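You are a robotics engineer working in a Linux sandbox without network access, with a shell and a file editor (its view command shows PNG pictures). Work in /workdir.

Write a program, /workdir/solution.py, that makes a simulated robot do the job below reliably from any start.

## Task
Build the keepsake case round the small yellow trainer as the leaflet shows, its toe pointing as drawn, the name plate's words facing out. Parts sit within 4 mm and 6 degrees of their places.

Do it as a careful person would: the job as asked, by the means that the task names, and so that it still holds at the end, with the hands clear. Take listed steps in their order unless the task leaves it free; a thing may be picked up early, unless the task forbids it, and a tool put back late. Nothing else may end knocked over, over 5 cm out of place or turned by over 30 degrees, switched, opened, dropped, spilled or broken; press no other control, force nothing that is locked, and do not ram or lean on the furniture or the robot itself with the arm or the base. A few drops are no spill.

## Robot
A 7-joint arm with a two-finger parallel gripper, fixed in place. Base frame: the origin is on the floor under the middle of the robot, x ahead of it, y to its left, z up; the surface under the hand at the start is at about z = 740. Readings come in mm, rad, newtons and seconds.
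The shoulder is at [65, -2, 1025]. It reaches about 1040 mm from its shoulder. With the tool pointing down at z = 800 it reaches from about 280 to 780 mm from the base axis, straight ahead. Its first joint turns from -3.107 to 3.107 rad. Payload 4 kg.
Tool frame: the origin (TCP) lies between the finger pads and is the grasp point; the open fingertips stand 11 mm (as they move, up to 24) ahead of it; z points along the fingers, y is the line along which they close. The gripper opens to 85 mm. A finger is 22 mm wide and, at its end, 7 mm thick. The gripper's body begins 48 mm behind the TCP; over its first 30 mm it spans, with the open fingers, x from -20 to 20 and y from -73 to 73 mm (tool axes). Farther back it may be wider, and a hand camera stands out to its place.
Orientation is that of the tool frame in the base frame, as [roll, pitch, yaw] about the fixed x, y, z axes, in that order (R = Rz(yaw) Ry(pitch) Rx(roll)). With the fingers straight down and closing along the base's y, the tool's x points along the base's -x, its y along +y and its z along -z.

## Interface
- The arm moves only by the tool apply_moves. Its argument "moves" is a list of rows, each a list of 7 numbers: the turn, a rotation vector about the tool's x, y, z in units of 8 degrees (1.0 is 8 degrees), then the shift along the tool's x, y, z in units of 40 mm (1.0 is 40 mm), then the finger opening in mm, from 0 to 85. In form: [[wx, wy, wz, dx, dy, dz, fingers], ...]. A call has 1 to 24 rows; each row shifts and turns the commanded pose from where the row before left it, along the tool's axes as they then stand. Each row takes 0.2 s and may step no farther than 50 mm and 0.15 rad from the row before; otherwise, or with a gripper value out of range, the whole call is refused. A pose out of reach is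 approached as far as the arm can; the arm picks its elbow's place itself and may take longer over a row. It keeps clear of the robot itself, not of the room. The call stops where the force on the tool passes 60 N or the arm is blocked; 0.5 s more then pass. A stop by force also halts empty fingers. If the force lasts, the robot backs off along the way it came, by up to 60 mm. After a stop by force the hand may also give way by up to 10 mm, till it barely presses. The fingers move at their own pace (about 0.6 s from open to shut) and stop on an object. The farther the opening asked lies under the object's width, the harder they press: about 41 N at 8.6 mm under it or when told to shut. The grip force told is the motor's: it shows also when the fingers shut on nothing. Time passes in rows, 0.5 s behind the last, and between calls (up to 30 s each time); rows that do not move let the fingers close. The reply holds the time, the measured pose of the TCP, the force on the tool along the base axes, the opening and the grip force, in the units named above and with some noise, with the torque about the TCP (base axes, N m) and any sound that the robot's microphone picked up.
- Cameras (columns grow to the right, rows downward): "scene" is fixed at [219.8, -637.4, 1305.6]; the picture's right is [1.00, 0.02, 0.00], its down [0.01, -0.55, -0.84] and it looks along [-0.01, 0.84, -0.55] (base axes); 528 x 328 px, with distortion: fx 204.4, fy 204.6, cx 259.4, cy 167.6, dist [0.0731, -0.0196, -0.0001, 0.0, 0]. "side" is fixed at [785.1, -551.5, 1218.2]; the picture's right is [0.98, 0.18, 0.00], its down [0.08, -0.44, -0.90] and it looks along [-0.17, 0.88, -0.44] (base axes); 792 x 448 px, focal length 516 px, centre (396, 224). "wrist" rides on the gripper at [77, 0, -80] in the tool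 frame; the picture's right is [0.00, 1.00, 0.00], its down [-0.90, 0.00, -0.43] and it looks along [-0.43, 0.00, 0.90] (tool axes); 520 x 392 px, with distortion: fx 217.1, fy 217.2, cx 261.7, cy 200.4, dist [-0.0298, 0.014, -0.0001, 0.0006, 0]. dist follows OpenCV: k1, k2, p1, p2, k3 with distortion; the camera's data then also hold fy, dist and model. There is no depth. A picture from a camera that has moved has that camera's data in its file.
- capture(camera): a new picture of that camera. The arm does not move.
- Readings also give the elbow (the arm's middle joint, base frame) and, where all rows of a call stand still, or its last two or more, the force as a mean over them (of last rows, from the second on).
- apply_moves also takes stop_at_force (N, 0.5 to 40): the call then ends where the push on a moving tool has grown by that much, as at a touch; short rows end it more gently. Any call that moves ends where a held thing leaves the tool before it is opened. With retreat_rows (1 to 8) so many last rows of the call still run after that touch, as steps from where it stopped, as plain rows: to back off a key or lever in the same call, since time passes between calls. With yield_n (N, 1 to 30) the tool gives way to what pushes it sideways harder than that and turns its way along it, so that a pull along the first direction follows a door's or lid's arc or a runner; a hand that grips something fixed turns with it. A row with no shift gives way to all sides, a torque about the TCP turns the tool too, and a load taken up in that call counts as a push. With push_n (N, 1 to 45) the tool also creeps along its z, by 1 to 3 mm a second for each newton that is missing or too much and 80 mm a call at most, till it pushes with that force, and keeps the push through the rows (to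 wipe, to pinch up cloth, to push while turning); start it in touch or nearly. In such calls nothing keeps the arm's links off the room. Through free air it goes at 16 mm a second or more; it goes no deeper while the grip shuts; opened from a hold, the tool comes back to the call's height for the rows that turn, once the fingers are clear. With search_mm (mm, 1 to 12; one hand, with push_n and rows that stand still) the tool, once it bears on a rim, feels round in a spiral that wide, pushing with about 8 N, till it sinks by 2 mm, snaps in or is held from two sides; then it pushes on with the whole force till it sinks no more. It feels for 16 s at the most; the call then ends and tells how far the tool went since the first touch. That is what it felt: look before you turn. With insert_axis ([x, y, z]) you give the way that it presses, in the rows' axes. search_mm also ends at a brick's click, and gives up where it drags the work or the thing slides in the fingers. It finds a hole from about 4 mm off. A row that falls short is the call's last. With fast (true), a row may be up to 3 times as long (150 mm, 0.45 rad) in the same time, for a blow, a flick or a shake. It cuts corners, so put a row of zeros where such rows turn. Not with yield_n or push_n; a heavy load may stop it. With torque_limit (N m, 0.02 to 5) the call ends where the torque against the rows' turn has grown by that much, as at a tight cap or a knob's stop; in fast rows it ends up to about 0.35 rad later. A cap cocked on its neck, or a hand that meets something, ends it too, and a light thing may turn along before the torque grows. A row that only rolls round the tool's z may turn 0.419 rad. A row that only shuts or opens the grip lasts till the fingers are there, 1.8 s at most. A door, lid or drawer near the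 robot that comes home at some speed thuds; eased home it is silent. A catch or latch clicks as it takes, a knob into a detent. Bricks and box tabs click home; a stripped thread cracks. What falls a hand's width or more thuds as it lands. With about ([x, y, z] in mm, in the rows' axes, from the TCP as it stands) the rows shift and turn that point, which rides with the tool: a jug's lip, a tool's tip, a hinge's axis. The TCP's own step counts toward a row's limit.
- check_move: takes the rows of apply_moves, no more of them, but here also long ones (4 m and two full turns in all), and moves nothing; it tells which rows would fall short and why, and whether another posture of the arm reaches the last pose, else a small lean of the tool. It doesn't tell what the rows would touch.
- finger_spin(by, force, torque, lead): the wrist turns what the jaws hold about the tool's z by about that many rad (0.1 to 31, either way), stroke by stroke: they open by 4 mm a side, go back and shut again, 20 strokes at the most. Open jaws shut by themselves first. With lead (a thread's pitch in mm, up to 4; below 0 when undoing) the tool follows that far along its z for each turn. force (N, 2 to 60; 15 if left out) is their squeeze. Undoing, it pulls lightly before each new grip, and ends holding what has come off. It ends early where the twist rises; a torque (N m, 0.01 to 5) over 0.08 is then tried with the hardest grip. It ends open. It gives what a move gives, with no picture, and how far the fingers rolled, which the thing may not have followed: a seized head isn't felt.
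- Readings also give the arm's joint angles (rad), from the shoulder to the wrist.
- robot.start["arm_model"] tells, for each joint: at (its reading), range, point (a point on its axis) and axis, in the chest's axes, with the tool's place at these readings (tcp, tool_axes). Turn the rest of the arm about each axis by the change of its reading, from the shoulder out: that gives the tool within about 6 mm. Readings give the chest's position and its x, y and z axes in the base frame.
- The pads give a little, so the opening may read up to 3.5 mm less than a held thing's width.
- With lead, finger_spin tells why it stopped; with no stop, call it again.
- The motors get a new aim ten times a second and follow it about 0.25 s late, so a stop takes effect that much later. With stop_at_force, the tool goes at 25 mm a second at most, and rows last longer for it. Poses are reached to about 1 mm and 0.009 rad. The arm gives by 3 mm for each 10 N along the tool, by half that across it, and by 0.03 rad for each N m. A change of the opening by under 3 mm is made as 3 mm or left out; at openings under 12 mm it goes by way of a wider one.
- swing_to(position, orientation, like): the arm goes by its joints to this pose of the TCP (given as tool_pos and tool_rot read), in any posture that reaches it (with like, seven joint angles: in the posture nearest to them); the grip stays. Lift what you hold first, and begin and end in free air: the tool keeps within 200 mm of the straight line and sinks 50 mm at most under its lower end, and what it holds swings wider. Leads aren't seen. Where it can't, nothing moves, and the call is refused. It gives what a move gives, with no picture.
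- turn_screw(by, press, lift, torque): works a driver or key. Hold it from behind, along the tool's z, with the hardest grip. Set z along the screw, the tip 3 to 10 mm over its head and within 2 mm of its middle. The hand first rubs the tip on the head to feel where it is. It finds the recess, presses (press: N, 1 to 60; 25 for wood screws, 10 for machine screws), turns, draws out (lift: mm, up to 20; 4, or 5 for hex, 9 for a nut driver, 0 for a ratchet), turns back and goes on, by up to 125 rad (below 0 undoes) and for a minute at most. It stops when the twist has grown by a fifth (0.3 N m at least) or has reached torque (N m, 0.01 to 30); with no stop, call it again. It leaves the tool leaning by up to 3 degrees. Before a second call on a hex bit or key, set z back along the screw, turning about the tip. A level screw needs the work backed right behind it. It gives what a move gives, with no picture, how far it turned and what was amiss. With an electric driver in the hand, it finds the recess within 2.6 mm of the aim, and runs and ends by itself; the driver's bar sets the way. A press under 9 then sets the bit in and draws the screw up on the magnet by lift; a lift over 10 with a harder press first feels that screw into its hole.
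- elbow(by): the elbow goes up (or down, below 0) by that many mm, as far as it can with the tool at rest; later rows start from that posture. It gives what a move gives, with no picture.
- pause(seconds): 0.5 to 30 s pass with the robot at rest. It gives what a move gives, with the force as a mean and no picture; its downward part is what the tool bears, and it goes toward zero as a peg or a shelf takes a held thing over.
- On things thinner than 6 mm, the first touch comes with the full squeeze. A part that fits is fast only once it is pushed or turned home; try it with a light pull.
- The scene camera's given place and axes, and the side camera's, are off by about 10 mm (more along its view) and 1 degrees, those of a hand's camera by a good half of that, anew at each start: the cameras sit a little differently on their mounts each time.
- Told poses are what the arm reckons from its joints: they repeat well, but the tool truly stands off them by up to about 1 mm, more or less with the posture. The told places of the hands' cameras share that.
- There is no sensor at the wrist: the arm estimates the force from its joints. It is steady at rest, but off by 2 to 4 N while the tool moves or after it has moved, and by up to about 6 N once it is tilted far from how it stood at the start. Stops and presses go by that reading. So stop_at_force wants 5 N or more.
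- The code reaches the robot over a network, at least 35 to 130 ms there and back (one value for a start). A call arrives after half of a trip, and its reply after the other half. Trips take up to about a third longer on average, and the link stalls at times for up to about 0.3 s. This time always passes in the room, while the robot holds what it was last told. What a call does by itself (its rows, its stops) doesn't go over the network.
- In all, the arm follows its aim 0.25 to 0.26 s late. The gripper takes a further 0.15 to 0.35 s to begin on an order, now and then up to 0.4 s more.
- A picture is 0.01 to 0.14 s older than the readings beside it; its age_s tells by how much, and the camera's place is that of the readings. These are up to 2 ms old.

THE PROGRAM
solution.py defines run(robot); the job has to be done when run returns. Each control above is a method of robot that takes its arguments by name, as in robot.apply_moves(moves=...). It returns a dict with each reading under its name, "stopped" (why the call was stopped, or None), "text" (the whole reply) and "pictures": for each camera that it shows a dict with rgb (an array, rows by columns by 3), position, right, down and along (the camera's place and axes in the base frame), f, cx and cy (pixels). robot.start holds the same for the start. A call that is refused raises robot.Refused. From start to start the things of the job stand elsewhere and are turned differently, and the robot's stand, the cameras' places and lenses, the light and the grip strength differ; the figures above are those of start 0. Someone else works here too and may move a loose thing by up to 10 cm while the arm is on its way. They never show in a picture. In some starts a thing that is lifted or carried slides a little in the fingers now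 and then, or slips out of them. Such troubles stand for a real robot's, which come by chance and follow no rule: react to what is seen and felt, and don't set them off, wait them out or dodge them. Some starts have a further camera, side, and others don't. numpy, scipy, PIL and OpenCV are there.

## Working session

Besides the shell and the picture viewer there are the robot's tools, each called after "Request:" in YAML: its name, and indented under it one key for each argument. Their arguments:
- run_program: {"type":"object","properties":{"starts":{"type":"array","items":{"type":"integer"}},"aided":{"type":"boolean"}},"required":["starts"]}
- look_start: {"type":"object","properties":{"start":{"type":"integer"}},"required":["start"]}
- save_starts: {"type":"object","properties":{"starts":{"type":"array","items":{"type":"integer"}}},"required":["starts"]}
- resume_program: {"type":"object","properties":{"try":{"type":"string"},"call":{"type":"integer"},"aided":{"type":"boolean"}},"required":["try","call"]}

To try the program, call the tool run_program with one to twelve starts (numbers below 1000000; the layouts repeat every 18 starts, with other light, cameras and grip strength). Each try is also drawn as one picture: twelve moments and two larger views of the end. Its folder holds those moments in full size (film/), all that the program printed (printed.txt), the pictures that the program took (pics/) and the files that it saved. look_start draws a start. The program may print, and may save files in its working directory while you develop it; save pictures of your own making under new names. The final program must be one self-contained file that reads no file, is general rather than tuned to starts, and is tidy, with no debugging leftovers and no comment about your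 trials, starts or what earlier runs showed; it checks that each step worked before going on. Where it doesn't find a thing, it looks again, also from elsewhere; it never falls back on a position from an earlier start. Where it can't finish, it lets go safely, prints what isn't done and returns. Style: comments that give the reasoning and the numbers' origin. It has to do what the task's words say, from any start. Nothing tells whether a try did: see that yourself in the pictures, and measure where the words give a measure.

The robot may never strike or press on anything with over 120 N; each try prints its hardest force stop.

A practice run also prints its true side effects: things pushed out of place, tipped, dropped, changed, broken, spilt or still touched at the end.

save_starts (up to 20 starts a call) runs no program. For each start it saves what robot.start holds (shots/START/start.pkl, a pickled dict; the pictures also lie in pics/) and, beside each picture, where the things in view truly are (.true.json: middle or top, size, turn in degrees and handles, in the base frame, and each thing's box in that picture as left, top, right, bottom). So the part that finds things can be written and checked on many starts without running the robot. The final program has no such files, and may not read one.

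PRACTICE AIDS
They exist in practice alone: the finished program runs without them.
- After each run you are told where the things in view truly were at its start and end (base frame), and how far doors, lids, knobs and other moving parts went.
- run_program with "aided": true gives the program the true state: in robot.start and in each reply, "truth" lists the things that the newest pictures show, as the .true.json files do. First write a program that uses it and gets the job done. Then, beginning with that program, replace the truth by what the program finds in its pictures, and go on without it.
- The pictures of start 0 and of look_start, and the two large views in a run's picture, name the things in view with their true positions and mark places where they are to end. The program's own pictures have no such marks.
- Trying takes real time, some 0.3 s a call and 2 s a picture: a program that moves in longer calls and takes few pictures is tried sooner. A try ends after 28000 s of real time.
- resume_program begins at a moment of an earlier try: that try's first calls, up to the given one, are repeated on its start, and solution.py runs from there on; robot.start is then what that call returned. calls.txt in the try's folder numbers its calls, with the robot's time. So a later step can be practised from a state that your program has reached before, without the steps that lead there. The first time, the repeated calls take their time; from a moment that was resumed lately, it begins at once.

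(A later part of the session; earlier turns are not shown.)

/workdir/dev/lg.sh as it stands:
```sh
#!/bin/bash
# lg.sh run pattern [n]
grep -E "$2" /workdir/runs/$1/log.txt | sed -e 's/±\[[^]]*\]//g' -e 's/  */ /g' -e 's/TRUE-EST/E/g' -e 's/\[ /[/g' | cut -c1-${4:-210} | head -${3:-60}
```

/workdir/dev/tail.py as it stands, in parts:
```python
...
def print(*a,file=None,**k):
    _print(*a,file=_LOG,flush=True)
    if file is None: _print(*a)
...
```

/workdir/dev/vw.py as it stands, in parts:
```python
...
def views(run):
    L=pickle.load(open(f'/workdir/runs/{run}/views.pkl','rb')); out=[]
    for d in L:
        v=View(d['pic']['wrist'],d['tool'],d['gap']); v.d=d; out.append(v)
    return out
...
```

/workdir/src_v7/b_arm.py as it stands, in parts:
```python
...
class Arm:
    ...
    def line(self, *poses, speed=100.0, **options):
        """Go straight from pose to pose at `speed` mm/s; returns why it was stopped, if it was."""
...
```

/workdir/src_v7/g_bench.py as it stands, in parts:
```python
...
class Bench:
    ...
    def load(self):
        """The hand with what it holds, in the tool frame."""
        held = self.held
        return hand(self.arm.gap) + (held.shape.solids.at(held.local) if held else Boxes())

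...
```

Request:
run_program:
  starts: [1,5,9,10,12,13,20,25]
  aided: true

```text
start 1: the program ran to its end; ended at 673 s after 581 calls; force stops 0; side effects: kc end0 on the floor; picture: runs/025_start1/film.png
truly, at the start (base frame, mm): oak case base middle [448.0, 219.0, 750.0], turned 22.0 degrees; case back wall middle [228.0, 447.0, 809.0], turned 49.0 degrees; grooved post middle [543.0, -5.0, 809.0], turned -37.0 degrees; grooved post middle [591.0, -41.0, 809.0], turned -37.0 degrees; small yellow trainer middle [646.0, 81.0, 785.0], turned 53.0 degrees; short pane middle [286.0, 303.0, 799.0], turned 49.0 degrees; short pane middle [378.0, 408.0, 799.0], turned 49.0 degrees; long pane middle [279.0, 402.0, 799.0], turned 49.0 degrees; name plate middle [535.0, -65.0, 764.0], turned -37.0 degrees; oak case lid middle [805.0, -52.0, 767.0], turned 11.0 degrees; pane rack middle [281.0, 400.0, 753.0], turned -41.0 degrees; leaflet middle [665.0, 410.0, 873.0], turned -47.0 degrees; case lid board middle [672.0, -8.0, 752.0], turned -37.0 degrees
truly, at the end (base frame, mm): oak case base middle [448.0, 219.0, 750.0], turned 22.0 degrees; case back wall middle [425.0, 275.0, 804.0], turned 22.0 degrees; grooved post middle [358.0, 140.0, 804.0], turned 22.0 degrees; grooved post middle [568.0, 224.0, 804.0], turned 112.0 degrees; small yellow trainer middle [444.0, 228.0, 797.0], turned 22.0 degrees; short pane middle [337.0, -116.0, 1.0], turned 41.0 degrees; short pane middle [378.0, 408.0, 799.0], turned 49.0 degrees; long pane middle [279.0, 402.0, 799.0], turned 49.0 degrees; name plate middle [535.0, -65.0, 764.0], turned -37.0 degrees; oak case lid middle [805.0, -52.0, 767.0], turned 11.0 degrees; pane rack middle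 [281.0, 400.0, 753.0], turned -41.0 degrees
ed one).
STUCK left pane the left pane could not be put in
Trouble with the right pane: the arm was stopped on its way (stopped in row 2: the arm was blocked (hand on something outside); the commanded pose is now the measured one).
Trouble with the right pane: the arm was stopped on its way (stopped in row 2: the arm was blocked; the commanded pose is now the measured one).
Trouble with the right pane: the arm was stopped on its way (stopped in row 2: the arm was blocked (hand on something outside); the commanded pose is now the measured one).
Trouble with the right pane: the arm was stopped on its way (stopped in row 2: the arm was blocked (hand on something outside); the commanded pose is now the measured one).
Trouble with the right pane: the arm was stopped on its way (stopped in row 10: the arm was blocked (hand on something outside); the commanded pose is now the measured one).
Trouble with the right pane: the arm was stopped on its way (stopped in row 8: the arm was blocked (hand on something outside); the commanded pose is now the measured one).
Trouble with the right pane: the arm was stopped on its way (stopped in row 2: the arm was blocked (hand on something outside); the commanded pose is now the measured one).
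STUCK right pane the right pane could not be put in
Trouble with the long pane: the arm was stopped on its way (stopped in row 2: the arm was blocked (hand on something outside); the commanded pose is now the measured one).
Trouble with the long pane: the arm was stopped on its way (stopped in row 8: the arm was blocked (hand on something outside); the commanded pose is now the measured one).
Trouble with the long pane: the arm was stopped on its way (stopped in row 3: the arm was blocked; the commanded pose is now the measured one).
Trouble with the long pane: the arm was stopped on its way (stopped in row 2: the arm was blocked (hand on something outside); the commanded pose is now the measured one).
Trouble with the long pane: the arm was stopped on its way (stopped in row 2: the arm was blocked (hand on something outside); the commanded pose is now the measured one).
Trouble with the long pane: the arm was stopped on its way (stopped in row 1: the arm was blocked; the commanded pose is now the measured one).
Trouble with the long pane: the arm was stopped on its way (stopped in row 1: the arm was blocked (hand on something outside); the commanded pose is now the measured one).
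STUCK long pane the long pane could not be put in
cpu 50

start 5: the program ran to its end; ended at 1524 s after 712 calls; force stops 0; side effects: none; picture: runs/025_start5/film.png
truly, at the start (base frame, mm): oak case base middle [474.0, 343.0, 750.0], turned 147.0 degrees; case back wall middle [258.0, 625.0, 809.0], turned 50.0 degrees; grooved post middle [608.0, 188.0, 809.0], turned -42.0 degrees; grooved post middle [652.0, 148.0, 809.0], turned -42.0 degrees; small yellow trainer middle [718.0, 263.0, 785.0], turned 48.0 degrees; short pane middle [318.0, 482.0, 799.0], turned 50.0 degrees; short pane middle [408.0, 589.0, 799.0], turned 50.0 degrees; long pane middle [310.0, 581.0, 799.0], turned 50.0 degrees; name plate middle [594.0, 129.0, 764.0], turned -42.0 degrees; oak case lid middle [806.0, 49.0, 767.0], turned -100.0 degrees; case lid board middle [736.0, 173.0, 752.0], turned -42.0 degrees
truly, at the end (base frame, mm): oak case base middle [474.0, 343.0, 750.0], turned 147.0 degrees; case back wall middle [442.0, 292.0, 804.0], turned 147.0 degrees; grooved post middle [591.0, 316.0, 804.0], turned 147.0 degrees; grooved post middle [401.0, 437.0, 804.0], turned -123.0 degrees; small yellow trainer middle [468.0, 334.0, 797.0], turned 148.0 degrees; short pane middle [563.0, 273.0, 810.0], turned 57.0 degrees; short pane middle [373.0, 395.0, 810.0], turned -123.0 degrees; long pane middle [544.0, 507.0, 741.0], turned -11.0 degrees; name plate middle [594.0, 129.0, 764.0], turned -42.0 degrees; oak case lid middle [806.0, 49.0, 767.0], turned -100.0 degrees; leaflet middle [708.0, 618.0, 873.0], turned -41.0 degrees; pane rack middle [309.0, 581.0, 753.0], turned -40.0 degrees; case lid board middle [736.0, 173.0, 752.0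], turned -42.0 degrees
DROP left pane -0.61
slipped left pane
Trouble with the left pane: the left pane slipped out of the fingers.
IN left pane
DROP right pane 0.04
slipped right pane
Trouble with the right pane: the right pane slipped out of the fingers.
Trouble with the right pane: the fingers stand 0.0 mm apart at the right pane.
IN right pane
DROP long pane 0.45
slipped long pane
Trouble with the long pane: the long pane slipped out of the fingers.
Trouble with the long pane: the fingers stand 0.0 mm apart at the long pane.
Trouble with the long pane: the fingers stand 0.0 mm apart at the long pane.
Trouble with the long pane: the fingers stand 0.0 mm apart at the long pane.
Trouble with the long pane: the fingers stand 0.0 mm apart at the long pane.
Trouble with the long pane: the fingers stand 0.0 mm apart at the long pane.
Trouble with the long pane: the fingers stand 0.0 mm apart at the long pane.
STUCK long pane the long pane could not be put in
cpu 218

start 9: the program ran to its end; ended at 1900 s after 887 calls; force stops 0; side effects: none; picture: runs/025_start9/film.png
truly, at the start (base frame, mm): oak case base middle [434.0, 272.0, 750.0], turned -132.0 degrees; case back wall middle [231.0, 480.0, 809.0], turned 42.0 degrees; grooved post middle [539.0, 14.0, 809.0], turned -38.0 degrees; grooved post middle [586.0, -22.0, 809.0], turned -38.0 degrees; small yellow trainer middle [643.0, 98.0, 785.0], turned 52.0 degrees; short pane middle [271.0, 331.0, 799.0], turned 42.0 degrees; short pane middle [375.0, 424.0, 799.0], turned 42.0 degrees; long pane middle [276.0, 430.0, 799.0], turned 42.0 degrees; name plate middle [530.0, -46.0, 764.0], turned -38.0 degrees; oak case lid middle [777.0, -58.0, 767.0], turned -33.0 degrees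; case lid board middle [668.0, 10.0, 752.0], turned -38.0 degrees; leaflet middle [701.0, 394.0, 873.0], turned -44.0 degrees
truly, at the end (base frame, mm): oak case base middle [434.0, 272.0, 750.0], turned -132.0 degrees; case back wall middle [481.0, 231.0, 805.0], turned -132.0 degrees; grooved post middle [481.0, 383.0, 804.0], turned -133.0 degrees; grooved post middle [329.0, 215.0, 804.0], turned -41.0 degrees; small yellow trainer middle [426.0, 239.0, 797.0], turned -147.0 degrees; short pane middle [494.0, 322.0, 800.0], turned 19.0 degrees; short pane middle [367.0, 181.0, 810.0], turned -42.0 degrees; long pane middle [405.0, 300.0, 810.0], turned 48.0 degrees; name plate middle [530.0, -46.0, 764.0], turned -38.0 degrees; oak case lid middle [777.0, -58.0, 767.0], turned -33.0 degrees; leaflet middle [701.0, 394.0, 873.0], turned -44.0 degrees; pane rack middle [277.0, 427.0, 753.0], turned -48.0 degrees; case lid board middle [668.0, 10.0, 752.0], turned -38.0 degrees
 in row 1: the arm was blocked (forearm on something outside); the commanded pose is now the measured one).
Trouble with the left pane: the arm was stopped on its way (stopped in row 1: the arm was blocked (forearm on something outside); the commanded pose is now the measured one).
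Trouble with the left pane: the arm was stopped on its way (stopped in row 1: the arm was blocked (forearm on something outside); the commanded pose is now the measured one).
STUCK left pane the left pane could not be put in
DROP right pane -0.26
slipped right pane
Trouble with the right pane: the right pane slipped out of the fingers.
Trouble with the right pane: the right pane does not go in.
IN right pane
DROP long pane -0.82
slipped long pane
Trouble with the long pane: the long pane slipped out of the fingers.
IN long pane
After the fall, the trainer is not seen in its place.
Trouble with the trainer: the fingers stand 29.2 mm apart at the trainer (stopped in row 6: the force on the tool changed by as much as was asked; the commanded pose now lies on the row's line, as far along as the tool got).
Trouble with the trainer: the fingers stand 28.8 mm apart at the trainer (stopped in row 6: the force on the tool changed by as much as was asked; the commanded pose now lies on the row's line, as far along as the tool got).
Trouble with the trainer: the fingers stand 28.8 mm apart at the trainer (stopped in row 6: the force on the tool changed by as much as was asked; the commanded pose now lies on the row's line, as far along as the tool got).
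Trouble with the trainer: the fingers stand 28.8 mm apart at the trainer (stopped in row 6: the force on the tool changed by as much as was asked; the commanded pose now lies on the row's line, as far along as the tool got).
Trouble with the trainer: the fingers stand 28.8 mm apart at the trainer (stopped in row 5: the force on the tool changed by as much as was asked; the commanded pose now lies on the row's line, as far along as the tool got).
Trouble with the trainer: the fingers stand 28.8 mm apart at the trainer (stopped in row 6: the force on the tool changed by as much as was asked; the commanded pose now lies on the row's line, as far along as the tool got).
Trouble with the trainer: the fingers stand 28.8 mm apart at the trainer (stopped in row 6: the force on the tool changed by as much as was asked; the commanded pose now lies on the row's line, as far along as the tool got).
STUCK trainer the trainer could not be put in
cpu 304

start 10: the program ran to its end; ended at 1090 s after 603 calls; force stops 0; side effects: none; picture: runs/025_start10/film.png
truly, at the start (base frame, mm): oak case base middle [515.0, 301.0, 750.0], turned -152.0 degrees; case back wall middle [267.0, 556.0, 809.0], turned 46.0 degrees; grooved post middle [592.0, 132.0, 809.0], turned -42.0 degrees; grooved post middle [636.0, 92.0, 809.0], turned -42.0 degrees; small yellow trainer middle [702.0, 208.0, 785.0], turned 48.0 degrees; short pane middle [319.0, 410.0, 799.0], turned 46.0 degrees; short pane middle [416.0, 511.0, 799.0], turned 46.0 degrees; long pane middle [317.0, 509.0, 799.0], turned 46.0 degrees; name plate middle [578.0, 73.0, 764.0], turned -42.0 degrees; oak case lid middle [865.0, 72.0, 767.0], turned -14.0 degrees; pane rack middle [318.0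, 508.0, 753.0], turned -44.0 degrees
truly, at the end (base frame, mm): oak case base middle [514.0, 300.0, 750.0], turned -158.0 degrees; case back wall middle [537.0, 244.0, 804.0], turned -158.0 degrees; grooved post middle [605.0, 379.0, 804.0], turned -158.0 degrees; grooved post middle [395.0, 296.0, 804.0], turned -69.0 degrees; small yellow trainer middle [519.0, 291.0, 797.0], turned -158.0 degrees; short pane middle [623.0, 333.0, 810.0], turned 111.0 degrees; short pane middle [414.0, 249.0, 810.0], turned 112.0 degrees; long pane middle [501.0, 337.0, 810.0], turned 22.0 degrees; name plate middle [578.0, 73.0, 764.0], turned -42.0 degrees; oak case lid middle [865.0, 72.0, 767.0], turned -14.0 degrees; case lid board middle [720.0, 118.0, 752.0], turned -42.0 degrees; leaflet middle [742.0, 497.0, 873.0], turned -48.0 degrees; pane rack middle [318.0, 508.0, 753.0], turned -44.0 degrees
DROP left pane 1
slipped left pane
Trouble with the left pane: the left pane slipped out of the fingers.
Trouble with the left pane: the fingers stand 0.0 mm apart at the left pane.
IN left pane
DROP right pane -0.96
slipped right pane
Trouble with the right pane: the right pane slipped out of the fingers.
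IN right pane
DROP long pane 0.97
slipped long pane
Trouble with the long pane: the long pane slipped out of the fingers.
Trouble with the long pane: the long pane is no longer where it was seen.
IN long pane
cpu 109

start 12: the program ran to its end; ended at 1400 s after 631 calls; force stops 0; side effects: kc end0 on the floor; picture: runs/025_start12/film.png
truly, at the start (base frame, mm): oak case base middle [500.0, 302.0, 750.0], turned 48.0 degrees; case back wall middle [246.0, 567.0, 809.0], turned 45.0 degrees; grooved post middle [594.0, 128.0, 809.0], turned -50.0 degrees; grooved post middle [633.0, 82.0, 809.0], turned -50.0 degrees; small yellow trainer middle [714.0, 187.0, 785.0], turned 40.0 degrees; short pane middle [294.0, 420.0, 799.0], turned 45.0 degrees; short pane middle [393.0, 519.0, 799.0], turned 45.0 degrees; long pane middle [294.0, 519.0, 799.0], turned 45.0 degrees; name plate middle [573.0, 71.0, 764.0], turned -50.0 degrees; oak case lid middle [795.0, -21.0, 767.0], turned -46.0 degrees; pane rack middle [295.0, 518.0, 753.0], turned -45.0 degrees
truly, at the end (base frame, mm): oak case base middle [500.0, 301.0, 750.0], turned 48.0 degrees; case back wall middle [455.0, 342.0, 804.0], turned 48.0 degrees; grooved post middle [454.0, 191.0, 804.0], turned 48.0 degrees; grooved post middle [605.0, 359.0, 804.0], turned 138.0 degrees; small yellow trainer middle [493.0, 309.0, 797.0], turned 49.0 degrees; short pane middle [309.0, 64.0, 1.0], turned -133.0 degrees; short pane middle [569.0, 392.0, 810.0], turned -42.0 degrees; long pane middle [452.0, 435.0, 751.0], turned 48.0 degrees; name plate middle [573.0, 71.0, 764.0], turned -50.0 degrees; oak case lid middle [796.0, -21.0, 767.0], turned -46.0 degrees; pane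 rack middle [295.0, 518.0, 753.0], turned -45.0 degrees; leaflet middle [692.0, 570.0, 873.0], turned -43.0 degrees
DROP left pane 0.67
slipped left pane
Trouble with the left pane: the left pane slipped out of the fingers.
Trouble with the left pane: the fingers stand 0.0 mm apart at the left pane.
STUCK left pane the left pane is not to be found
DROP right pane -0.74
slipped right pane
Trouble with the right pane: the right pane slipped out of the fingers.
IN right pane
DROP long pane 0.64
slipped long pane
Trouble with the long pane: the long pane slipped out of the fingers.
Trouble with the long pane: the long pane is no longer where it was seen.
Trouble with the long pane: the fingers stand 0.0 mm apart at the long pane.
Trouble with the long pane: the fingers stand 0.0 mm apart at the long pane.
Trouble with the long pane: the fingers stand 0.0 mm apart at the long pane.
Trouble with the long pane: the fingers stand 0.0 mm apart at the long pane.
Trouble with the long pane: the fingers stand 0.0 mm apart at the long pane.
STUCK long pane the long pane could not be put in
cpu 207

start 13: the program ran to its end; ended at 1517 s after 779 calls; force stops 0; side effects: none; picture: runs/025_start13/film.png
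truly, at the start (base frame, mm): oak case base middle [461.0, 404.0, 750.0], turned -51.0 degrees; case back wall middle [231.0, 684.0, 809.0], turned 36.0 degrees; grooved post middle [548.0, 217.0, 809.0], turned -43.0 degrees; grooved post middle [592.0, 176.0, 809.0], turned -43.0 degrees; small yellow trainer middle [659.0, 291.0, 785.0], turned 47.0 degrees; short pane middle [255.0, 531.0, 799.0], turned 36.0 degrees; short pane middle [368.0, 613.0, 799.0], turned 36.0 degrees; long pane middle [271.0, 629.0, 799.0], turned 36.0 degrees; name plate middle [534.0, 158.0, 764.0], turned -43.0 degrees; oak case lid middle [819.0, 144.0, 764.0], turned -94.0 degrees; case lid board middle [676.0, 201.0, 752.0], turned -43.0 degrees; pane rack middle [272.0, 627.0, 753.0], turned -54.0 degrees
truly, at the end (base frame, mm): oak case base middle [461.0, 404.0, 750.0], turned -51.0 degrees; case back wall middle [507.0, 442.0, 804.0], turned -51.0 degrees; grooved post middle [358.0, 467.0, 805.0], turned -50.0 degrees; grooved post middle [501.0, 291.0, 804.0], turned 39.0 degrees; small yellow trainer middle [469.0, 411.0, 797.0], turned -51.0 degrees; short pane middle [397.0, 499.0, 810.0], turned -142.0 degrees; short pane middle [434.0, 690.0, 748.0], turned 22.0 degrees; long pane middle [419.0, 400.0, 860.0], turned 124.0 degrees; name plate middle [534.0, 158.0, 764.0], turned -43.0 degrees; oak case lid middle [819.0, 144.0, 764.0], turned -94.0 degrees
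DROP left pane 1.0
slipped left pane
Trouble with the left pane: the left pane slipped out of the fingers.
Trouble with the left pane: the left pane is no longer where it was seen.
IN left pane
DROP right pane 0.27
slipped right pane
Trouble with the right pane: the right pane slipped out of the fingers.
Trouble with the right pane: the fingers stand 0.0 mm apart at the right pane.
Trouble with the right pane: the fingers stand 0.0 mm apart at the right pane.
Trouble with the right pane: the fingers stand 0.0 mm apart at the right pane.
Trouble with the right pane: the fingers stand 0.0 mm apart at the right pane.
Trouble with the right pane: the fingers stand 0.0 mm apart at the right pane.
Trouble with the right pane: the fingers stand 0.0 mm apart at the right pane.
STUCK right pane the right pane could not be put in
DROP long pane 0.97
slipped long pane
Trouble with the long pane: the long pane slipped out of the fingers.
STUCK long pane the long pane is not to be found
cpu 254

start 20: the program ran to its end; ended at 1113 s after 519 calls; force stops 0; side effects: none; picture: runs/025_start20/film.png
truly, at the start (base frame, mm): oak case base middle [589.0, 336.0, 750.0], turned 56.0 degrees; case back wall middle [369.0, 552.0, 809.0], turned 41.0 degrees; grooved post middle [669.0, 122.0, 809.0], turned -46.0 degrees; grooved post middle [710.0, 78.0, 809.0], turned -46.0 degrees; small yellow trainer middle [784.0, 189.0, 785.0], turned 44.0 degrees; short pane middle [405.0, 402.0, 799.0], turned 41.0 degrees; short pane middle [512.0, 493.0, 799.0], turned 41.0 degrees; long pane middle [413.0, 501.0, 799.0], turned 41.0 degrees; name plate middle [651.0, 64.0, 764.0], turned -46.0 degrees; oak case lid middle [915.0, 26.0, 767.0], turned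 82.0 degrees; pane rack middle [414.0, 499.0, 753.0], turned -49.0 degrees
truly, at the end (base frame, mm): oak case base middle [564.0, 297.0, 750.0], turned 74.0 degrees; case back wall middle [506.0, 314.0, 804.0], turned 74.0 degrees; grooved post middle [572.0, 178.0, 804.0], turned 74.0 degrees; grooved post middle [633.0, 395.0, 804.0], turned 163.0 degrees; small yellow trainer middle [555.0, 300.0, 797.0], turned 74.0 degrees; short pane middle [524.0, 191.0, 810.0], turned -16.0 degrees; short pane middle [621.0, 483.0, 741.0], turned 139.0 degrees; long pane middle [602.0, 286.0, 810.0], turned 74.0 degrees; name plate middle [651.0, 64.0, 764.0], turned -46.0 degrees; oak case lid middle [915.0, 26.0, 767.0], turned 82.0 degrees; pane rack middle [414.0, 499.0, 753.0], turned -50.0 degrees; leaflet middle [777.0, 542.0, 873.0], turned -41.0 degrees; case lid board middle [795.0, 97.0, 752.0], turned -46.0 degrees
DROP left pane 0.81
slipped left pane
Trouble with the left pane: the left pane slipped out of the fingers.
Trouble with the left pane: the left pane is no longer where it was seen.
Trouble with the left pane: the fingers stand 0.0 mm apart at the left pane.
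IN left pane
DROP right pane 1
slipped right pane
Trouble with the right pane: the right pane slipped out of the fingers.
Trouble with the right pane: the right pane is no longer where it was seen.
Trouble with the right pane: the fingers stand 5.6 mm apart at the right pane.
STUCK right pane no grip on the right pane is both within reach and clear
DROP long pane -0.91
slipped long pane
Trouble with the long pane: the long pane slipped out of the fingers.
IN long pane
cpu 125

start 25: the program ran to its end; ended at 891 s after 457 calls; force stops 0; side effects: none; picture: runs/025_start25/film.png
truly, at the start (base frame, mm): oak case base middle [597.0, 330.0, 750.0], turned -135.0 degrees; case back wall middle [353.0, 561.0, 809.0], turned 44.0 degrees; grooved post middle [650.0, 114.0, 809.0], turned -49.0 degrees; grooved post middle [690.0, 69.0, 809.0], turned -49.0 degrees; small yellow trainer middle [769.0, 176.0, 785.0], turned 41.0 degrees; short pane middle [398.0, 413.0, 799.0], turned 44.0 degrees; short pane middle [499.0, 510.0, 799.0], turned 44.0 degrees; long pane middle [400.0, 512.0, 799.0], turned 44.0 degrees; name plate middle [630.0, 57.0, 764.0], turned -49.0 degrees; oak case lid middle [817.0, 36.0, 767.0], turned 41.0 degrees; case lid board middle [776.0, 84.0, 752.0], turned -49.0 degrees
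truly, at the end (base frame, mm): oak case base middle [595.0, 328.0, 750.0], turned -112.0 degrees; case back wall middle [651.0, 305.0, 804.0], turned -112.0 degrees; grooved post middle [601.0, 447.0, 804.0], turned -114.0 degrees; grooved post middle [516.0, 238.0, 804.0], turned -21.0 degrees; small yellow trainer middle [606.0, 323.0, 797.0], turned -113.0 degrees; short pane middle [555.0, 520.0, 760.0], turned 133.0 degrees; short pane middle [563.0, 219.0, 810.0], turned -22.0 degrees; long pane middle [558.0, 343.0, 810.0], turned 68.0 degrees; name plate middle [630.0, 57.0, 764.0], turned -49.0 degrees; oak case lid middle [817.0, 36.0, 767.0], turned 41.0 degrees; pane rack middle [401.0, 511.0, 753.0], turned -46.0 degrees; leaflet middle [834.0, 507.0, 873.0], turned -42.0 degrees; case lid board middle [776.0, 84.0, 752.0], turned -49.0 degrees
DROP left pane 0.71
slipped left pane
Trouble with the left pane: the left pane slipped out of the fingers.
Trouble with the left pane: the fingers stand 0.0 mm apart at the left pane.
STUCK left pane no grip on the left pane is both within reach and clear
DROP right pane 1
slipped right pane
Trouble with the right pane: the right pane slipped out of the fingers.
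Trouble with the right pane: the right pane is no longer where it was seen.
IN right pane
DROP long pane 0.98
slipped long pane
Trouble with the long pane: the long pane slipped out of the fingers.
Trouble with the long pane: the long pane is no longer where it was seen.
IN long pane
cpu 103
```

```bash
cd /workdir; ls runs | tail -9; bash dev/lg.sh 025_start1 "DROP|slipped|sought|rest:|located|Trouble|stopped=|plan: left|TRUTH" 40 260 | tail -32
```

```text
024_start79
025_start1
025_start10
025_start12
025_start13
025_start20
025_start25
025_start5
025_start9
 TRUTH NEW grooved post [568.0, 224.0, 804.0] 112.0 0 was [568.0, 225.0, 835.0] 113.0
 252.4 v24 located: trainer {sup 0.78/0.78 n203 d [-0.1 -0. 0.1 0. 0. -0.1] E[0.3 -0.4 -1.2 yaw -0.1 tilt 0]}
 TRUTH NEW small yellow trainer [444.0, 228.0, 797.0] 22.0 0 was [444.0, 228.0, 851.0] 22.0
 312.4 v30 located: left pane {sup 0.80/0.80 n110 d [-0. -0.1 0.1 -0.1 0. 0.1] E[0.7 -0.8 -0.2 yaw 0.1 tilt 2]}
 312.4 v30 plan: left pane 1.5 15 2 [0. 0. -12.02 180. 0. 0. ]
 331.5 v32 plan: left pane 1.5 1 2 [0. 0. -12.02 180. 0. 0. ]
DROP left pane 0.92
 339.2 v32 slipped: left pane [339.5 186.55 1002.22 0.05 -0.16 111.9 ] [287.4 301.95 848.72 0. 0. 48.66]
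Trouble with the left pane: the left pane slipped out of the fingers.
 TRUTH NEW short pane [337.0, -116.0, 1.0] 41.0 90 was [378.0, 408.0, 799.0] 49.0
 343.3 v33 located: left pane {sup 0.54/0.54 n107 d [-0.1 -0.4 0. -0.2 0. 0.1] E[157.6 4.1 -0.2 yaw 0.3 tilt 2]}
 343.3 v33 plan: left pane 1.5 13 2 [0. 0. -12.02 180. 0. 0. ]
Trouble with the left pane: the left pane is no longer where it was seen.
 [apply_moves] 452.2 stopped=stopped in row 15: the arm was blocked (forearm on something outside); the commanded pose is now the measured one sound=None F=[-1.5, -0.7, 0.6] gap=25.0
Trouble with the left pane: the arm was stopped on its way (stopped in row 15: the arm was blocked (forearm on something outside); the commanded pose is now the measured one).
 [apply_moves] 513.3 stopped=stopped in row 7: the arm was blocked; the commanded pose is now the measured one sound=None F=[0.7, -0.3, -0.4] gap=25.0
Trouble with the left pane: the arm was stopped on its way (stopped in row 7: the arm was blocked; the commanded pose is now the measured one).
 [apply_moves] 518.0 stopped=stopped in row 3: the arm was blocked (forearm on something outside); the commanded pose is now the measured one sound=None F=[-0.7, -1.6, -0.6] gap=25.0
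Trouble with the left pane: the arm was stopped on its way (stopped in row 3: the arm was blocked (forearm on something outside); the commanded pose is now the measured one).
 [apply_moves] 520.5 stopped=stopped in row 2: the arm was blocked; the commanded pose is now the measured one sound=None F=[-0.8, -1.0, -0.4] gap=25.0
Trouble with the left pane: the arm was stopped on its way (stopped in row 2: the arm was blocked; the commanded pose is now the measured one).
 [apply_moves] 523.6 stopped=stopped in row 3: the arm was blocked (hand on something outside); the commanded pose is now the measured one sound=None F=[-0.1, -1.5, 0.3] gap=25.0
Trouble with the left pane: the arm was stopped on its way (stopped in row 3: the arm was blocked (hand on something outside); the commanded pose is now the measured one).
 [apply_moves] 526.4 stopped=stopped in row 2: the arm was blocked (hand on something outside); the commanded pose is now the measured one sound=None F=[-0.6, -0.7, -0.2] gap=25.0
Trouble with the right pane: the arm was stopped on its way (stopped in row 2: the arm was blocked (hand on something outside); the commanded pose is now the measured one).
 [apply_moves] 528.4 stopped=stopped in row 2: the arm was blocked; the commanded pose is now the measured one sound=None F=[0.6, -2.1, 0.2] gap=25.0
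Trouble with the right pane: the arm was stopped on its way (stopped in row 2: the arm was blocked; the commanded pose is now the measured one).
 [apply_moves] 531.3 stopped=stopped in row 2: the arm was blocked (hand on something outside); the commanded pose is now the measured one sound=None F=[0.6, -2.2, -0.2] gap=25.0
Trouble with the right pane: the arm was stopped on its way (stopped in row 2: the arm was blocked (hand on something outside); the commanded pose is now the measured one).
 [apply_moves] 536.0 stopped=stopped in row 2: the arm was blocked (hand on something outside); the commanded pose is now the measured one sound=None F=[-1.7, -1.1, -0.8] gap=25.0
Trouble with the right pane: the arm was stopped on its way (stopped in row 2: the arm was blocked (hand on something outside); the commanded pose is now the measured one).
 550.3 v45 located: right pane {sup 0.67/0.54 n133 d [0.3 -0.3 0.1 -0.1 0. 0. ] E[-0.6 -0.1 -0.1 yaw 0.1 tilt 2]}
```

View /workdir/runs/025_start1/film.png

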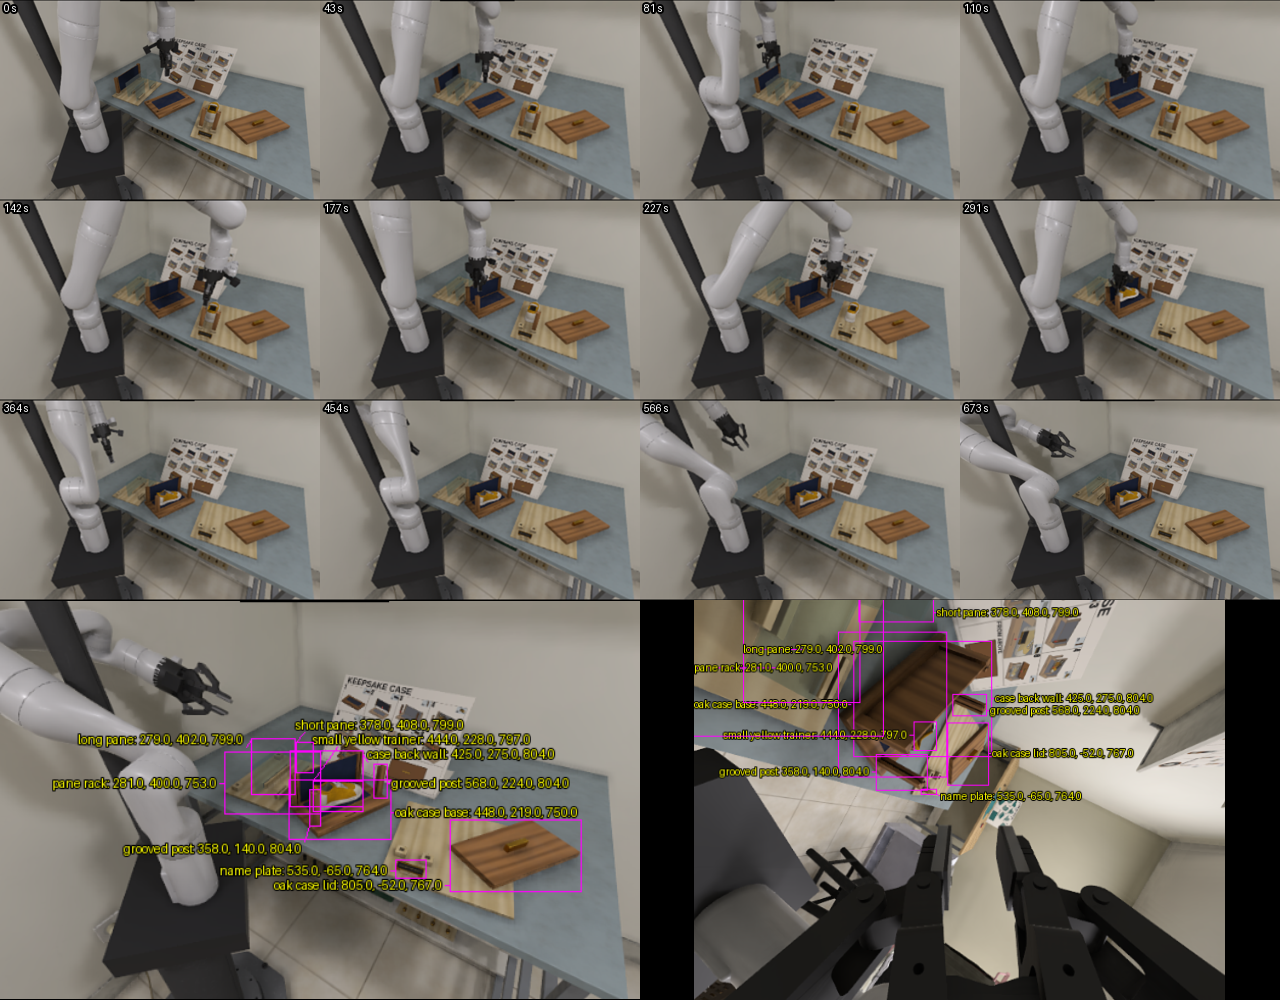

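```bash
cd /workdir; grep -n "" runs/025_start1/calls.txt | sed -n 1,3p | cut -c1-200; awk '{ if ($0 ~ /swing_to|blocked/) print }' runs/025_start1/calls.txt | tail -40 | cut -c1-260 | head -30; bash dev/lg.sh 025_start1 "refused" 10 300;  bash dev/lg.sh 025_start9 "DROP|slipped|sought|rest:|Trouble|refused|stopped=" 24 230
```

```text
1:1 8.8 s swing_to
2:2 10.0 s pause
3:3 10.1 s capture
82 182.5 s swing_to
85 186.3 s swing_to
89 194.4 s swing_to
100 215.2 s swing_to
111 235.7 s swing_to
114 244.4 s swing_to
117 251.3 s swing_to
121 259.1 s swing_to
132 278.4 s swing_to
145 308.3 s swing_to
148 311.3 s swing_to
152 319.5 s swing_to
166 342.2 s swing_to
170 350.6 s swing_to
175 359.2 s swing_to
178 364.1 s swing_to
179 365.9 s swing_to
187 378.7 s swing_to
193 398.5 s swing_to
194 399.9 s swing_to
197 407.3 s swing_to
200 420.7 s swing_to
203 427.5 s swing_to
204 430.8 s swing_to
205 432.8 s swing_to
209 443.5 s swing_to
210 447.6 s swing_to
213 460.9 s swing_to
216 464.1 s swing_to
217 465.6 s swing_to
 360.3 v35 refused: 3 [2.28 0.09 0. 2.09 0.58 1.41 -2.38] [0.63, 0.515, -0.005, 1.299, -0.164, 1.637, -0.487] it found no way there; nothing moved
 364.1 v35 refused: 2 [2.28 0.09 0. 2.09 0.58 1.41 -2.38] [1.422, 0.305, -0.045, 1.695, 0.215, 1.529, -1.445] it found no way there; nothing moved
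 364.1 v35 refused: 1 [1.85 0.2 -0.02 1.89 0.4 1.47 -1.91] [1.422, 0.305, -0.045, 1.695, 0.215, 1.529, -1.445] it found no way there; nothing moved
 365.9 v35 refused: 0 [1.85 0.2 -0.02 1.89 0.4 1.47 -1.91] [1.641, 0.25, -0.03, 1.798, 0.305, 1.496, -1.677] it found no way there; nothing moved
 368.2 v35 refused: 1 [2.28 0.09 0. 2.09 0.58 1.41 -2.38] [1.342, 0.255, -0.646, 1.881, 0.487, 1.534, -2.056] it found no way there; nothing moved
 368.2 v35 refused: 0 [1.81 0.17 -0.32 1.99 0.53 1.47 -2.22] [1.342, 0.255, -0.646, 1.881, 0.487, 1.534, -2.056] it found no way there; nothing moved
 370.9 v35 refused: 0 [2.28 0.09 0. 2.09 0.58 1.41 -2.38] [1.129, 0.417, -1.274, 1.974, 0.693, 1.689, -2.534] it found no way there; nothing moved
 374.1 v36 refused: 3 [2.05 0.3 0. 1.68 0.65 1.47 -2.09] [1.166, 0.667, -1.648, 2.046, 0.785, 1.927, -2.967] it found no way there; nothing moved
 374.1 v36 refused: 2 [1.61 0.48 -0.82 1.86 0.72 1.7 -2.53] [1.166, 0.667, -1.648, 2.046, 0.785, 1.927, -2.967] it found no way there; nothing moved
 374.1 v36 refused: 1 [1.39 0.58 -1.24 1.95 0.75 1.81 -2.75] [1.166, 0.667, -1.648, 2.046, 0.785, 1.927, -2.967] it found no way there; nothing moved
DROP left pane 0.85
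 355.0 v32 slipped: left pane [504.42 352.71 1003.71 -0.05 0.14 -37.18] [271.58 329.6 848.41 0. 0. 41.96]
Trouble with the left pane: the left pane slipped out of the fingers.
Trouble with the left pane: the fingers stand 0.0 mm apart at the left pane.
 392.3 v35 refused: 3 [2.32 0.11 0. 2.07 0.6 1.4 -2.34] [0.726, 0.545, -0.005, 1.246, -0.169, 1.656, -0.508] it found no way there; nothing moved
 396.0 v35 refused: 2 [2.32 0.11 0. 2.07 0.6 1.4 -2.34] [1.508, 0.33, -0.024, 1.66, 0.22, 1.527, -1.431] it found no way there; nothing moved
 396.0 v35 refused: 1 [1.91 0.22 -0.01 1.87 0.41 1.46 -1.89] [1.508, 0.33, -0.024, 1.66, 0.22, 1.527, -1.431] it found no way there; nothing moved
 396.0 v35 refused: 0 [1.71 0.27 -0.02 1.76 0.31 1.49 -1.66] [1.508, 0.33, -0.024, 1.66, 0.22, 1.527, -1.431] it found no way there; nothing moved
 397.9 v35 refused: 0 [1.91 0.22 -0.01 1.87 0.41 1.46 -1.89] [1.58, 0.283, -0.19, 1.759, 0.349, 1.51, -1.71] it found no way there; nothing moved
 400.2 v35 refused: 1 [2.32 0.11 0. 2.07 0.6 1.4 -2.34] [1.321, 0.307, -0.77, 1.852, 0.538, 1.559, -2.096] it found no way there; nothing moved
 400.2 v35 refused: 0 [1.82 0.21 -0.39 1.96 0.57 1.48 -2.22] [1.321, 0.307, -0.77, 1.852, 0.538, 1.559, -2.096] it found no way there; nothing moved
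 402.7 v35 refused: 0 [2.32 0.11 0. 2.07 0.6 1.4 -2.34] [1.211, 0.478, -1.293, 1.95, 0.744, 1.73, -2.562] it found no way there; nothing moved
 405.8 v36 refused: 3 [2.11 0.3 0. 1.68 0.66 1.45 -2.08] [1.222, 0.667, -1.616, 2.023, 0.826, 1.92, -2.904] it found no way there; nothing moved
 405.8 v36 refused: 2 [1.67 0.48 -0.81 1.85 0.74 1.69 -2.49] [1.222, 0.667, -1.616, 2.023, 0.826, 1.92, -2.904] it found no way there; nothing moved
 405.8 v36 refused: 1 [1.44 0.58 -1.21 1.94 0.78 1.8 -2.7 ] [1.222, 0.667, -1.616, 2.023, 0.826, 1.92, -2.904] it found no way there; nothing moved
 405.8 v36 refused: 0 [1.33 0.62 -1.41 1.98 0.81 1.86 -2.8 ] [1.222, 0.667, -1.616, 2.023, 0.826, 1.92, -2.904] it found no way there; nothing moved
 407.5 v36 refused: 0 [1.44 0.58 -1.21 1.94 0.78 1.8 -2.7 ] [1.307, 0.695, -1.466, 1.957, 0.812, 1.927, -2.824] it found no way there; nothing moved
 408.5 v36 refused: 1 [1.67 0.48 -0.81 1.85 0.74 1.69 -2.49] [1.372, 0.721, -1.381, 1.913, 0.813, 1.934, -2.787] it found no way there; nothing moved
 408.5 v36 refused: 0 [1.52 0.6 -1.09 1.88 0.78 1.81 -2.64] [1.372, 0.721, -1.381, 1.913, 0.813, 1.934, -2.787] it found no way there; nothing moved
 409.6 v36 refused: 0 [1.67 0.48 -0.81 1.85 0.74 1.69 -2.49] [1.433, 0.735, -1.269, 1.861, 0.813, 1.932, -2.724] it found no way there; nothing moved
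 410.6 v36 refused: 2 [2.11 0.3 0. 1.68 0.66 1.45 -2.08] [1.449, 0.693, -1.204, 1.826, 0.84, 1.897, -2.667] it found no way there; nothing moved
 410.6 v36 refused: 1 [1.78 0.5 -0.6 1.75 0.75 1.68 -2.37] [1.449, 0.693, -1.204, 1.826, 0.84, 1.897, -2.667] it found no way there; nothing moved
 410.6 v36 refused: 0 [1.61 0.59 -0.9 1.79 0.79 1.79 -2.52] [1.449, 0.693, -1.204, 1.826, 0.84, 1.897, -2.667] it found no way there; nothing moved
 [apply_moves] 412.1 stopped=stopped in row 1: the arm was blocked (forearm on something outside); the commanded pose is now the measured one sound=None F=[0.6, 0.0, -1.7] gap=24.8
```

```bash
cd /workdir; for r in runs/0{1[5-9],2[0-5]}_*; do n=$(grep -c "refused" $r/log.txt 2>/dev/null); z=$(grep -c "refused: 0" $r/log.txt 2>/dev/null); b=$(grep -c "blocked" $r/log.txt 2>/dev/null); [ "${n:-0}" != 0 -o "${b:-0}" != 0 ] && echo -n "$(basename $r):$n/$z/$b "; done; echo; grep -h "refused" runs/0{1[5-9],2[0-4]}_*/log.txt | sed 's/  */ /g' | cut -c1-170 | shuf -n 12 --random-source=/dev/zero
cat > /tmp/a.py <<'E'
import pickle,glob,numpy as np
B=[]
for f in sorted(glob.glob('/workdir/runs/02[1-4]_*/views.pkl')):
    V=pickle.load(open(f,'rb'))
    w=np.array([v['tool'][:3,3]-309.5*v['tool'][:3,2]-(65,-2,1025) for v in V]); b=np.degrees(np.arctan2(w[:,1],w[:,0]))
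    B.append((b.max().round(),b.min().round(),np.hypot(w[:,0],w[:,1]).min().round()))
print(np.array(B).T)
E
python3 /tmp/a.py
```

```text
015_start2:1/0/0 015_start20:1/0/0 015_start22:1/0/0 015_start25:1/0/0 015_start26:1/0/0 016_start38:1/0/0 016_start40:1/0/0 016_start42:1/0/0 016_start44:1/0/0 017_start22:1/0/0 018_start1:4/1/0 018_start11:24/10/0 018_start13:10/4/0 018_start20:4/1/0 018_start5:4/1/0 020_start1:5/2/0 020_start10:4/1/0 020_start11:51/22/0 020_start13:15/5/0 020_start20:1/0/0 021_start1:5/1/0 021_start10:36/15/0 021_start13:1/0/0 022_start48:5/1/0 022_start50:51/25/2 022_start54:13/5/0 022_start55:4/1/0 023_start60:24/11/0 023_start62:1/0/0 023_start64:23/10/0 024_start75:4/1/0 024_start76:5/1/0 024_start79:1/0/0 025_start1:243/103/38 025_start10:87/43/0 025_start12:75/38/0 025_start13:140/64/0 025_start20:20/10/0 025_start25:38/18/0 025_start5:76/36/0 025_start9:86/39/11 
 311.5 v29 refused: 3 [ 0.57 1. 0. 0.5 -0.06 1.54 -1.01] [0.213, 1.037, -0.026, 0.41, 0.08, 1.805, 2.075] it found no way there; nothing moved
 238.7 v20 refused: 3 [ 0.67 0.97 -0. 0.44 0.16 1.66 2.03] [0.054, 0.97, 0.024, 0.443, -0.157, 1.847, -0.873]
 221.4 v20 refused: 3 [ 0.74 0.97 -0. 0.44 0.17 1.67 1.94] [0.182, 0.974, 0.035, 0.431, -0.169, 1.852, -0.88]
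 287.7 v26 refused: 3 [ 0.57 0.99 0. 0.51 -0.07 1.54 -0.98] [0.213, 1.035, -0.047, 0.417, 0.103, 1.799, 2.066]
 570.2 v52 refused: 3 [ 1.15 0.05 0. 2.08 0.98 1.16 -1.97] [-0.267, 0.552, -0.016, 1.36, -0.881, 0.738, 1.278]
 250.2 v23 refused: 3 [ 0.67 0.98 -0. 0.43 0.16 1.66 2.03] [0.049, 0.979, -0.003, 0.428, -0.133, 1.847, -0.89]
 225.7 v20 refused: 3 [ 0.74 0.98 -0. 0.43 0.16 1.68 1.94] [0.187, 0.976, 0.035, 0.429, -0.157, 1.855, -0.855]
 225.6 v20 refused: 3 [ 0.58 0.97 -0. 0.44 0.16 1.66 1.97] [-0.002, 0.951, 0.024, 0.483, -0.15, 1.833, -0.806]
 587.5 v52 refused: 3 [ 1.15 0.05 0. 2.08 0.98 1.17 -1.98] [-0.264, 0.545, -0.019, 1.375, -0.894, 0.717, 1.288]
 239.2 v23 refused: 3 [ 0.75 0.97 -0. 0.44 0.16 1.67 1.95] [0.178, 0.969, 0.005, 0.445, -0.143, 1.838, -0.906]
 172.6 v16 refused: 3 [ 2.17 0.08 0.3 2.14 0.52 1.41 -2.43] [0.133, 0.442, -0.017, 1.447, -0.154, 1.564, -0.468]
 176.5 v16 refused: 2 [ 2.17 0.08 0.3 2.14 0.52 1.41 -2.43] [1.154, 0.264, 0.14, 1.792, 0.188, 1.491, -1.45]
[[ 87.  87.  87.  87. 118. 104.  87.  87.  87.  87.  86.  87.  87. 107.
   87.  87. 108.  87.  87.  87.  87.  87.  87.  87.  87.  87.  87.  87.
   95.  87.  87.  87.]
 [-42. -48. -44. -61. -18. -42. -37. -40.  -6. -34. -60. -37. -60. -16.
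  -38. -60. -71. -69. -43. -43. -62. -66. -44. -61. -35. -60. -37. -42.
   -9. -35. -45. -38.]
 [156. 158. 157. 158. 157. 159. 158. 156. 158. 157. 157. 157. 158. 158.
  158. 159. 158. 158. 158. 159. 158. 158. 156. 158. 157. 158. 157. 158.
  157. 157. 157. 158.]]
```

View /workdir/start0/pics/000_side.png

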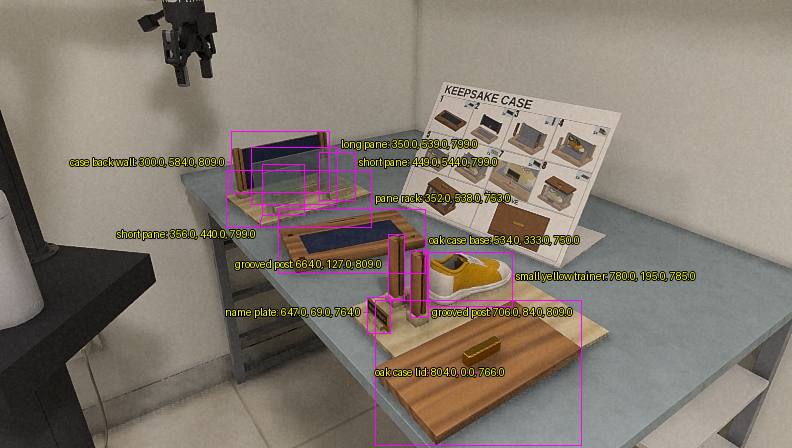

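```bash
cd /workdir; ls shots | tr '\n' ' '; cat > /tmp/w.py <<'E'
import pickle,numpy as np,cv2,json,glob,sys
# top views of the floor (z=0) and of the table (z=740) from the scene camera
def top(p,z,ext=(-700,1300,-600,1400),n=330):
    xs=np.linspace(ext[0],ext[1],n); ys=np.linspace(ext[3],ext[2],n)
    X,Y=np.meshgrid(xs,ys); P=np.stack([X,Y,np.full_like(X,z)],-1)-p['position']
    x,y,d=P@p['right'],P@p['down'],P@p['along']; d=np.maximum(d,1); x=x/d;y=y/d;r=x*x+y*y
    k=p.get('dist',[0]*5); g=1+r*(k[0]+r*k[1])*(r<3)
    im=cv2.remap(p['rgb'],(x*g*p['f']+p['cx']).astype('f4'),(y*g*p['f']+p['cy']).astype('f4'),1)
    f=lambda x,y:(int((x-ext[0])/(ext[1]-ext[0])*n),int((ext[3]-y)/(ext[3]-ext[2])*n))
    cv2.circle(im,f(0,0),3,(255,0,0),-1)
    for u in (-300,-400,-500,-600):
        c=np.array([.707,-.707])*u; v=np.array([.707,.707])
        cv2.line(im,f(*(c-300*v)),f(*(c-100*v)),(255,255,0),1); cv2.line(im,f(*(c+1100*v)),f(*(c+1300*v)),(255,255,0),1)
    return im
rows=[]
for s in sys.argv[1:]:
    S=pickle.load(open(f'/workdir/shots/{s}/start.pkl','rb')); p=S['pictures']['scene']
    rows.append(np.vstack([top(p,0),top(p,740)]))
cv2.imwrite('/tmp/w.png',np.hstack(rows)[...,::-1])
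E
python3 /tmp/w.py 0 1 5 9
```

```text
0 1 10 11 12 13 14 15 16 17 2 3 4 5 6 7 8 9 
```

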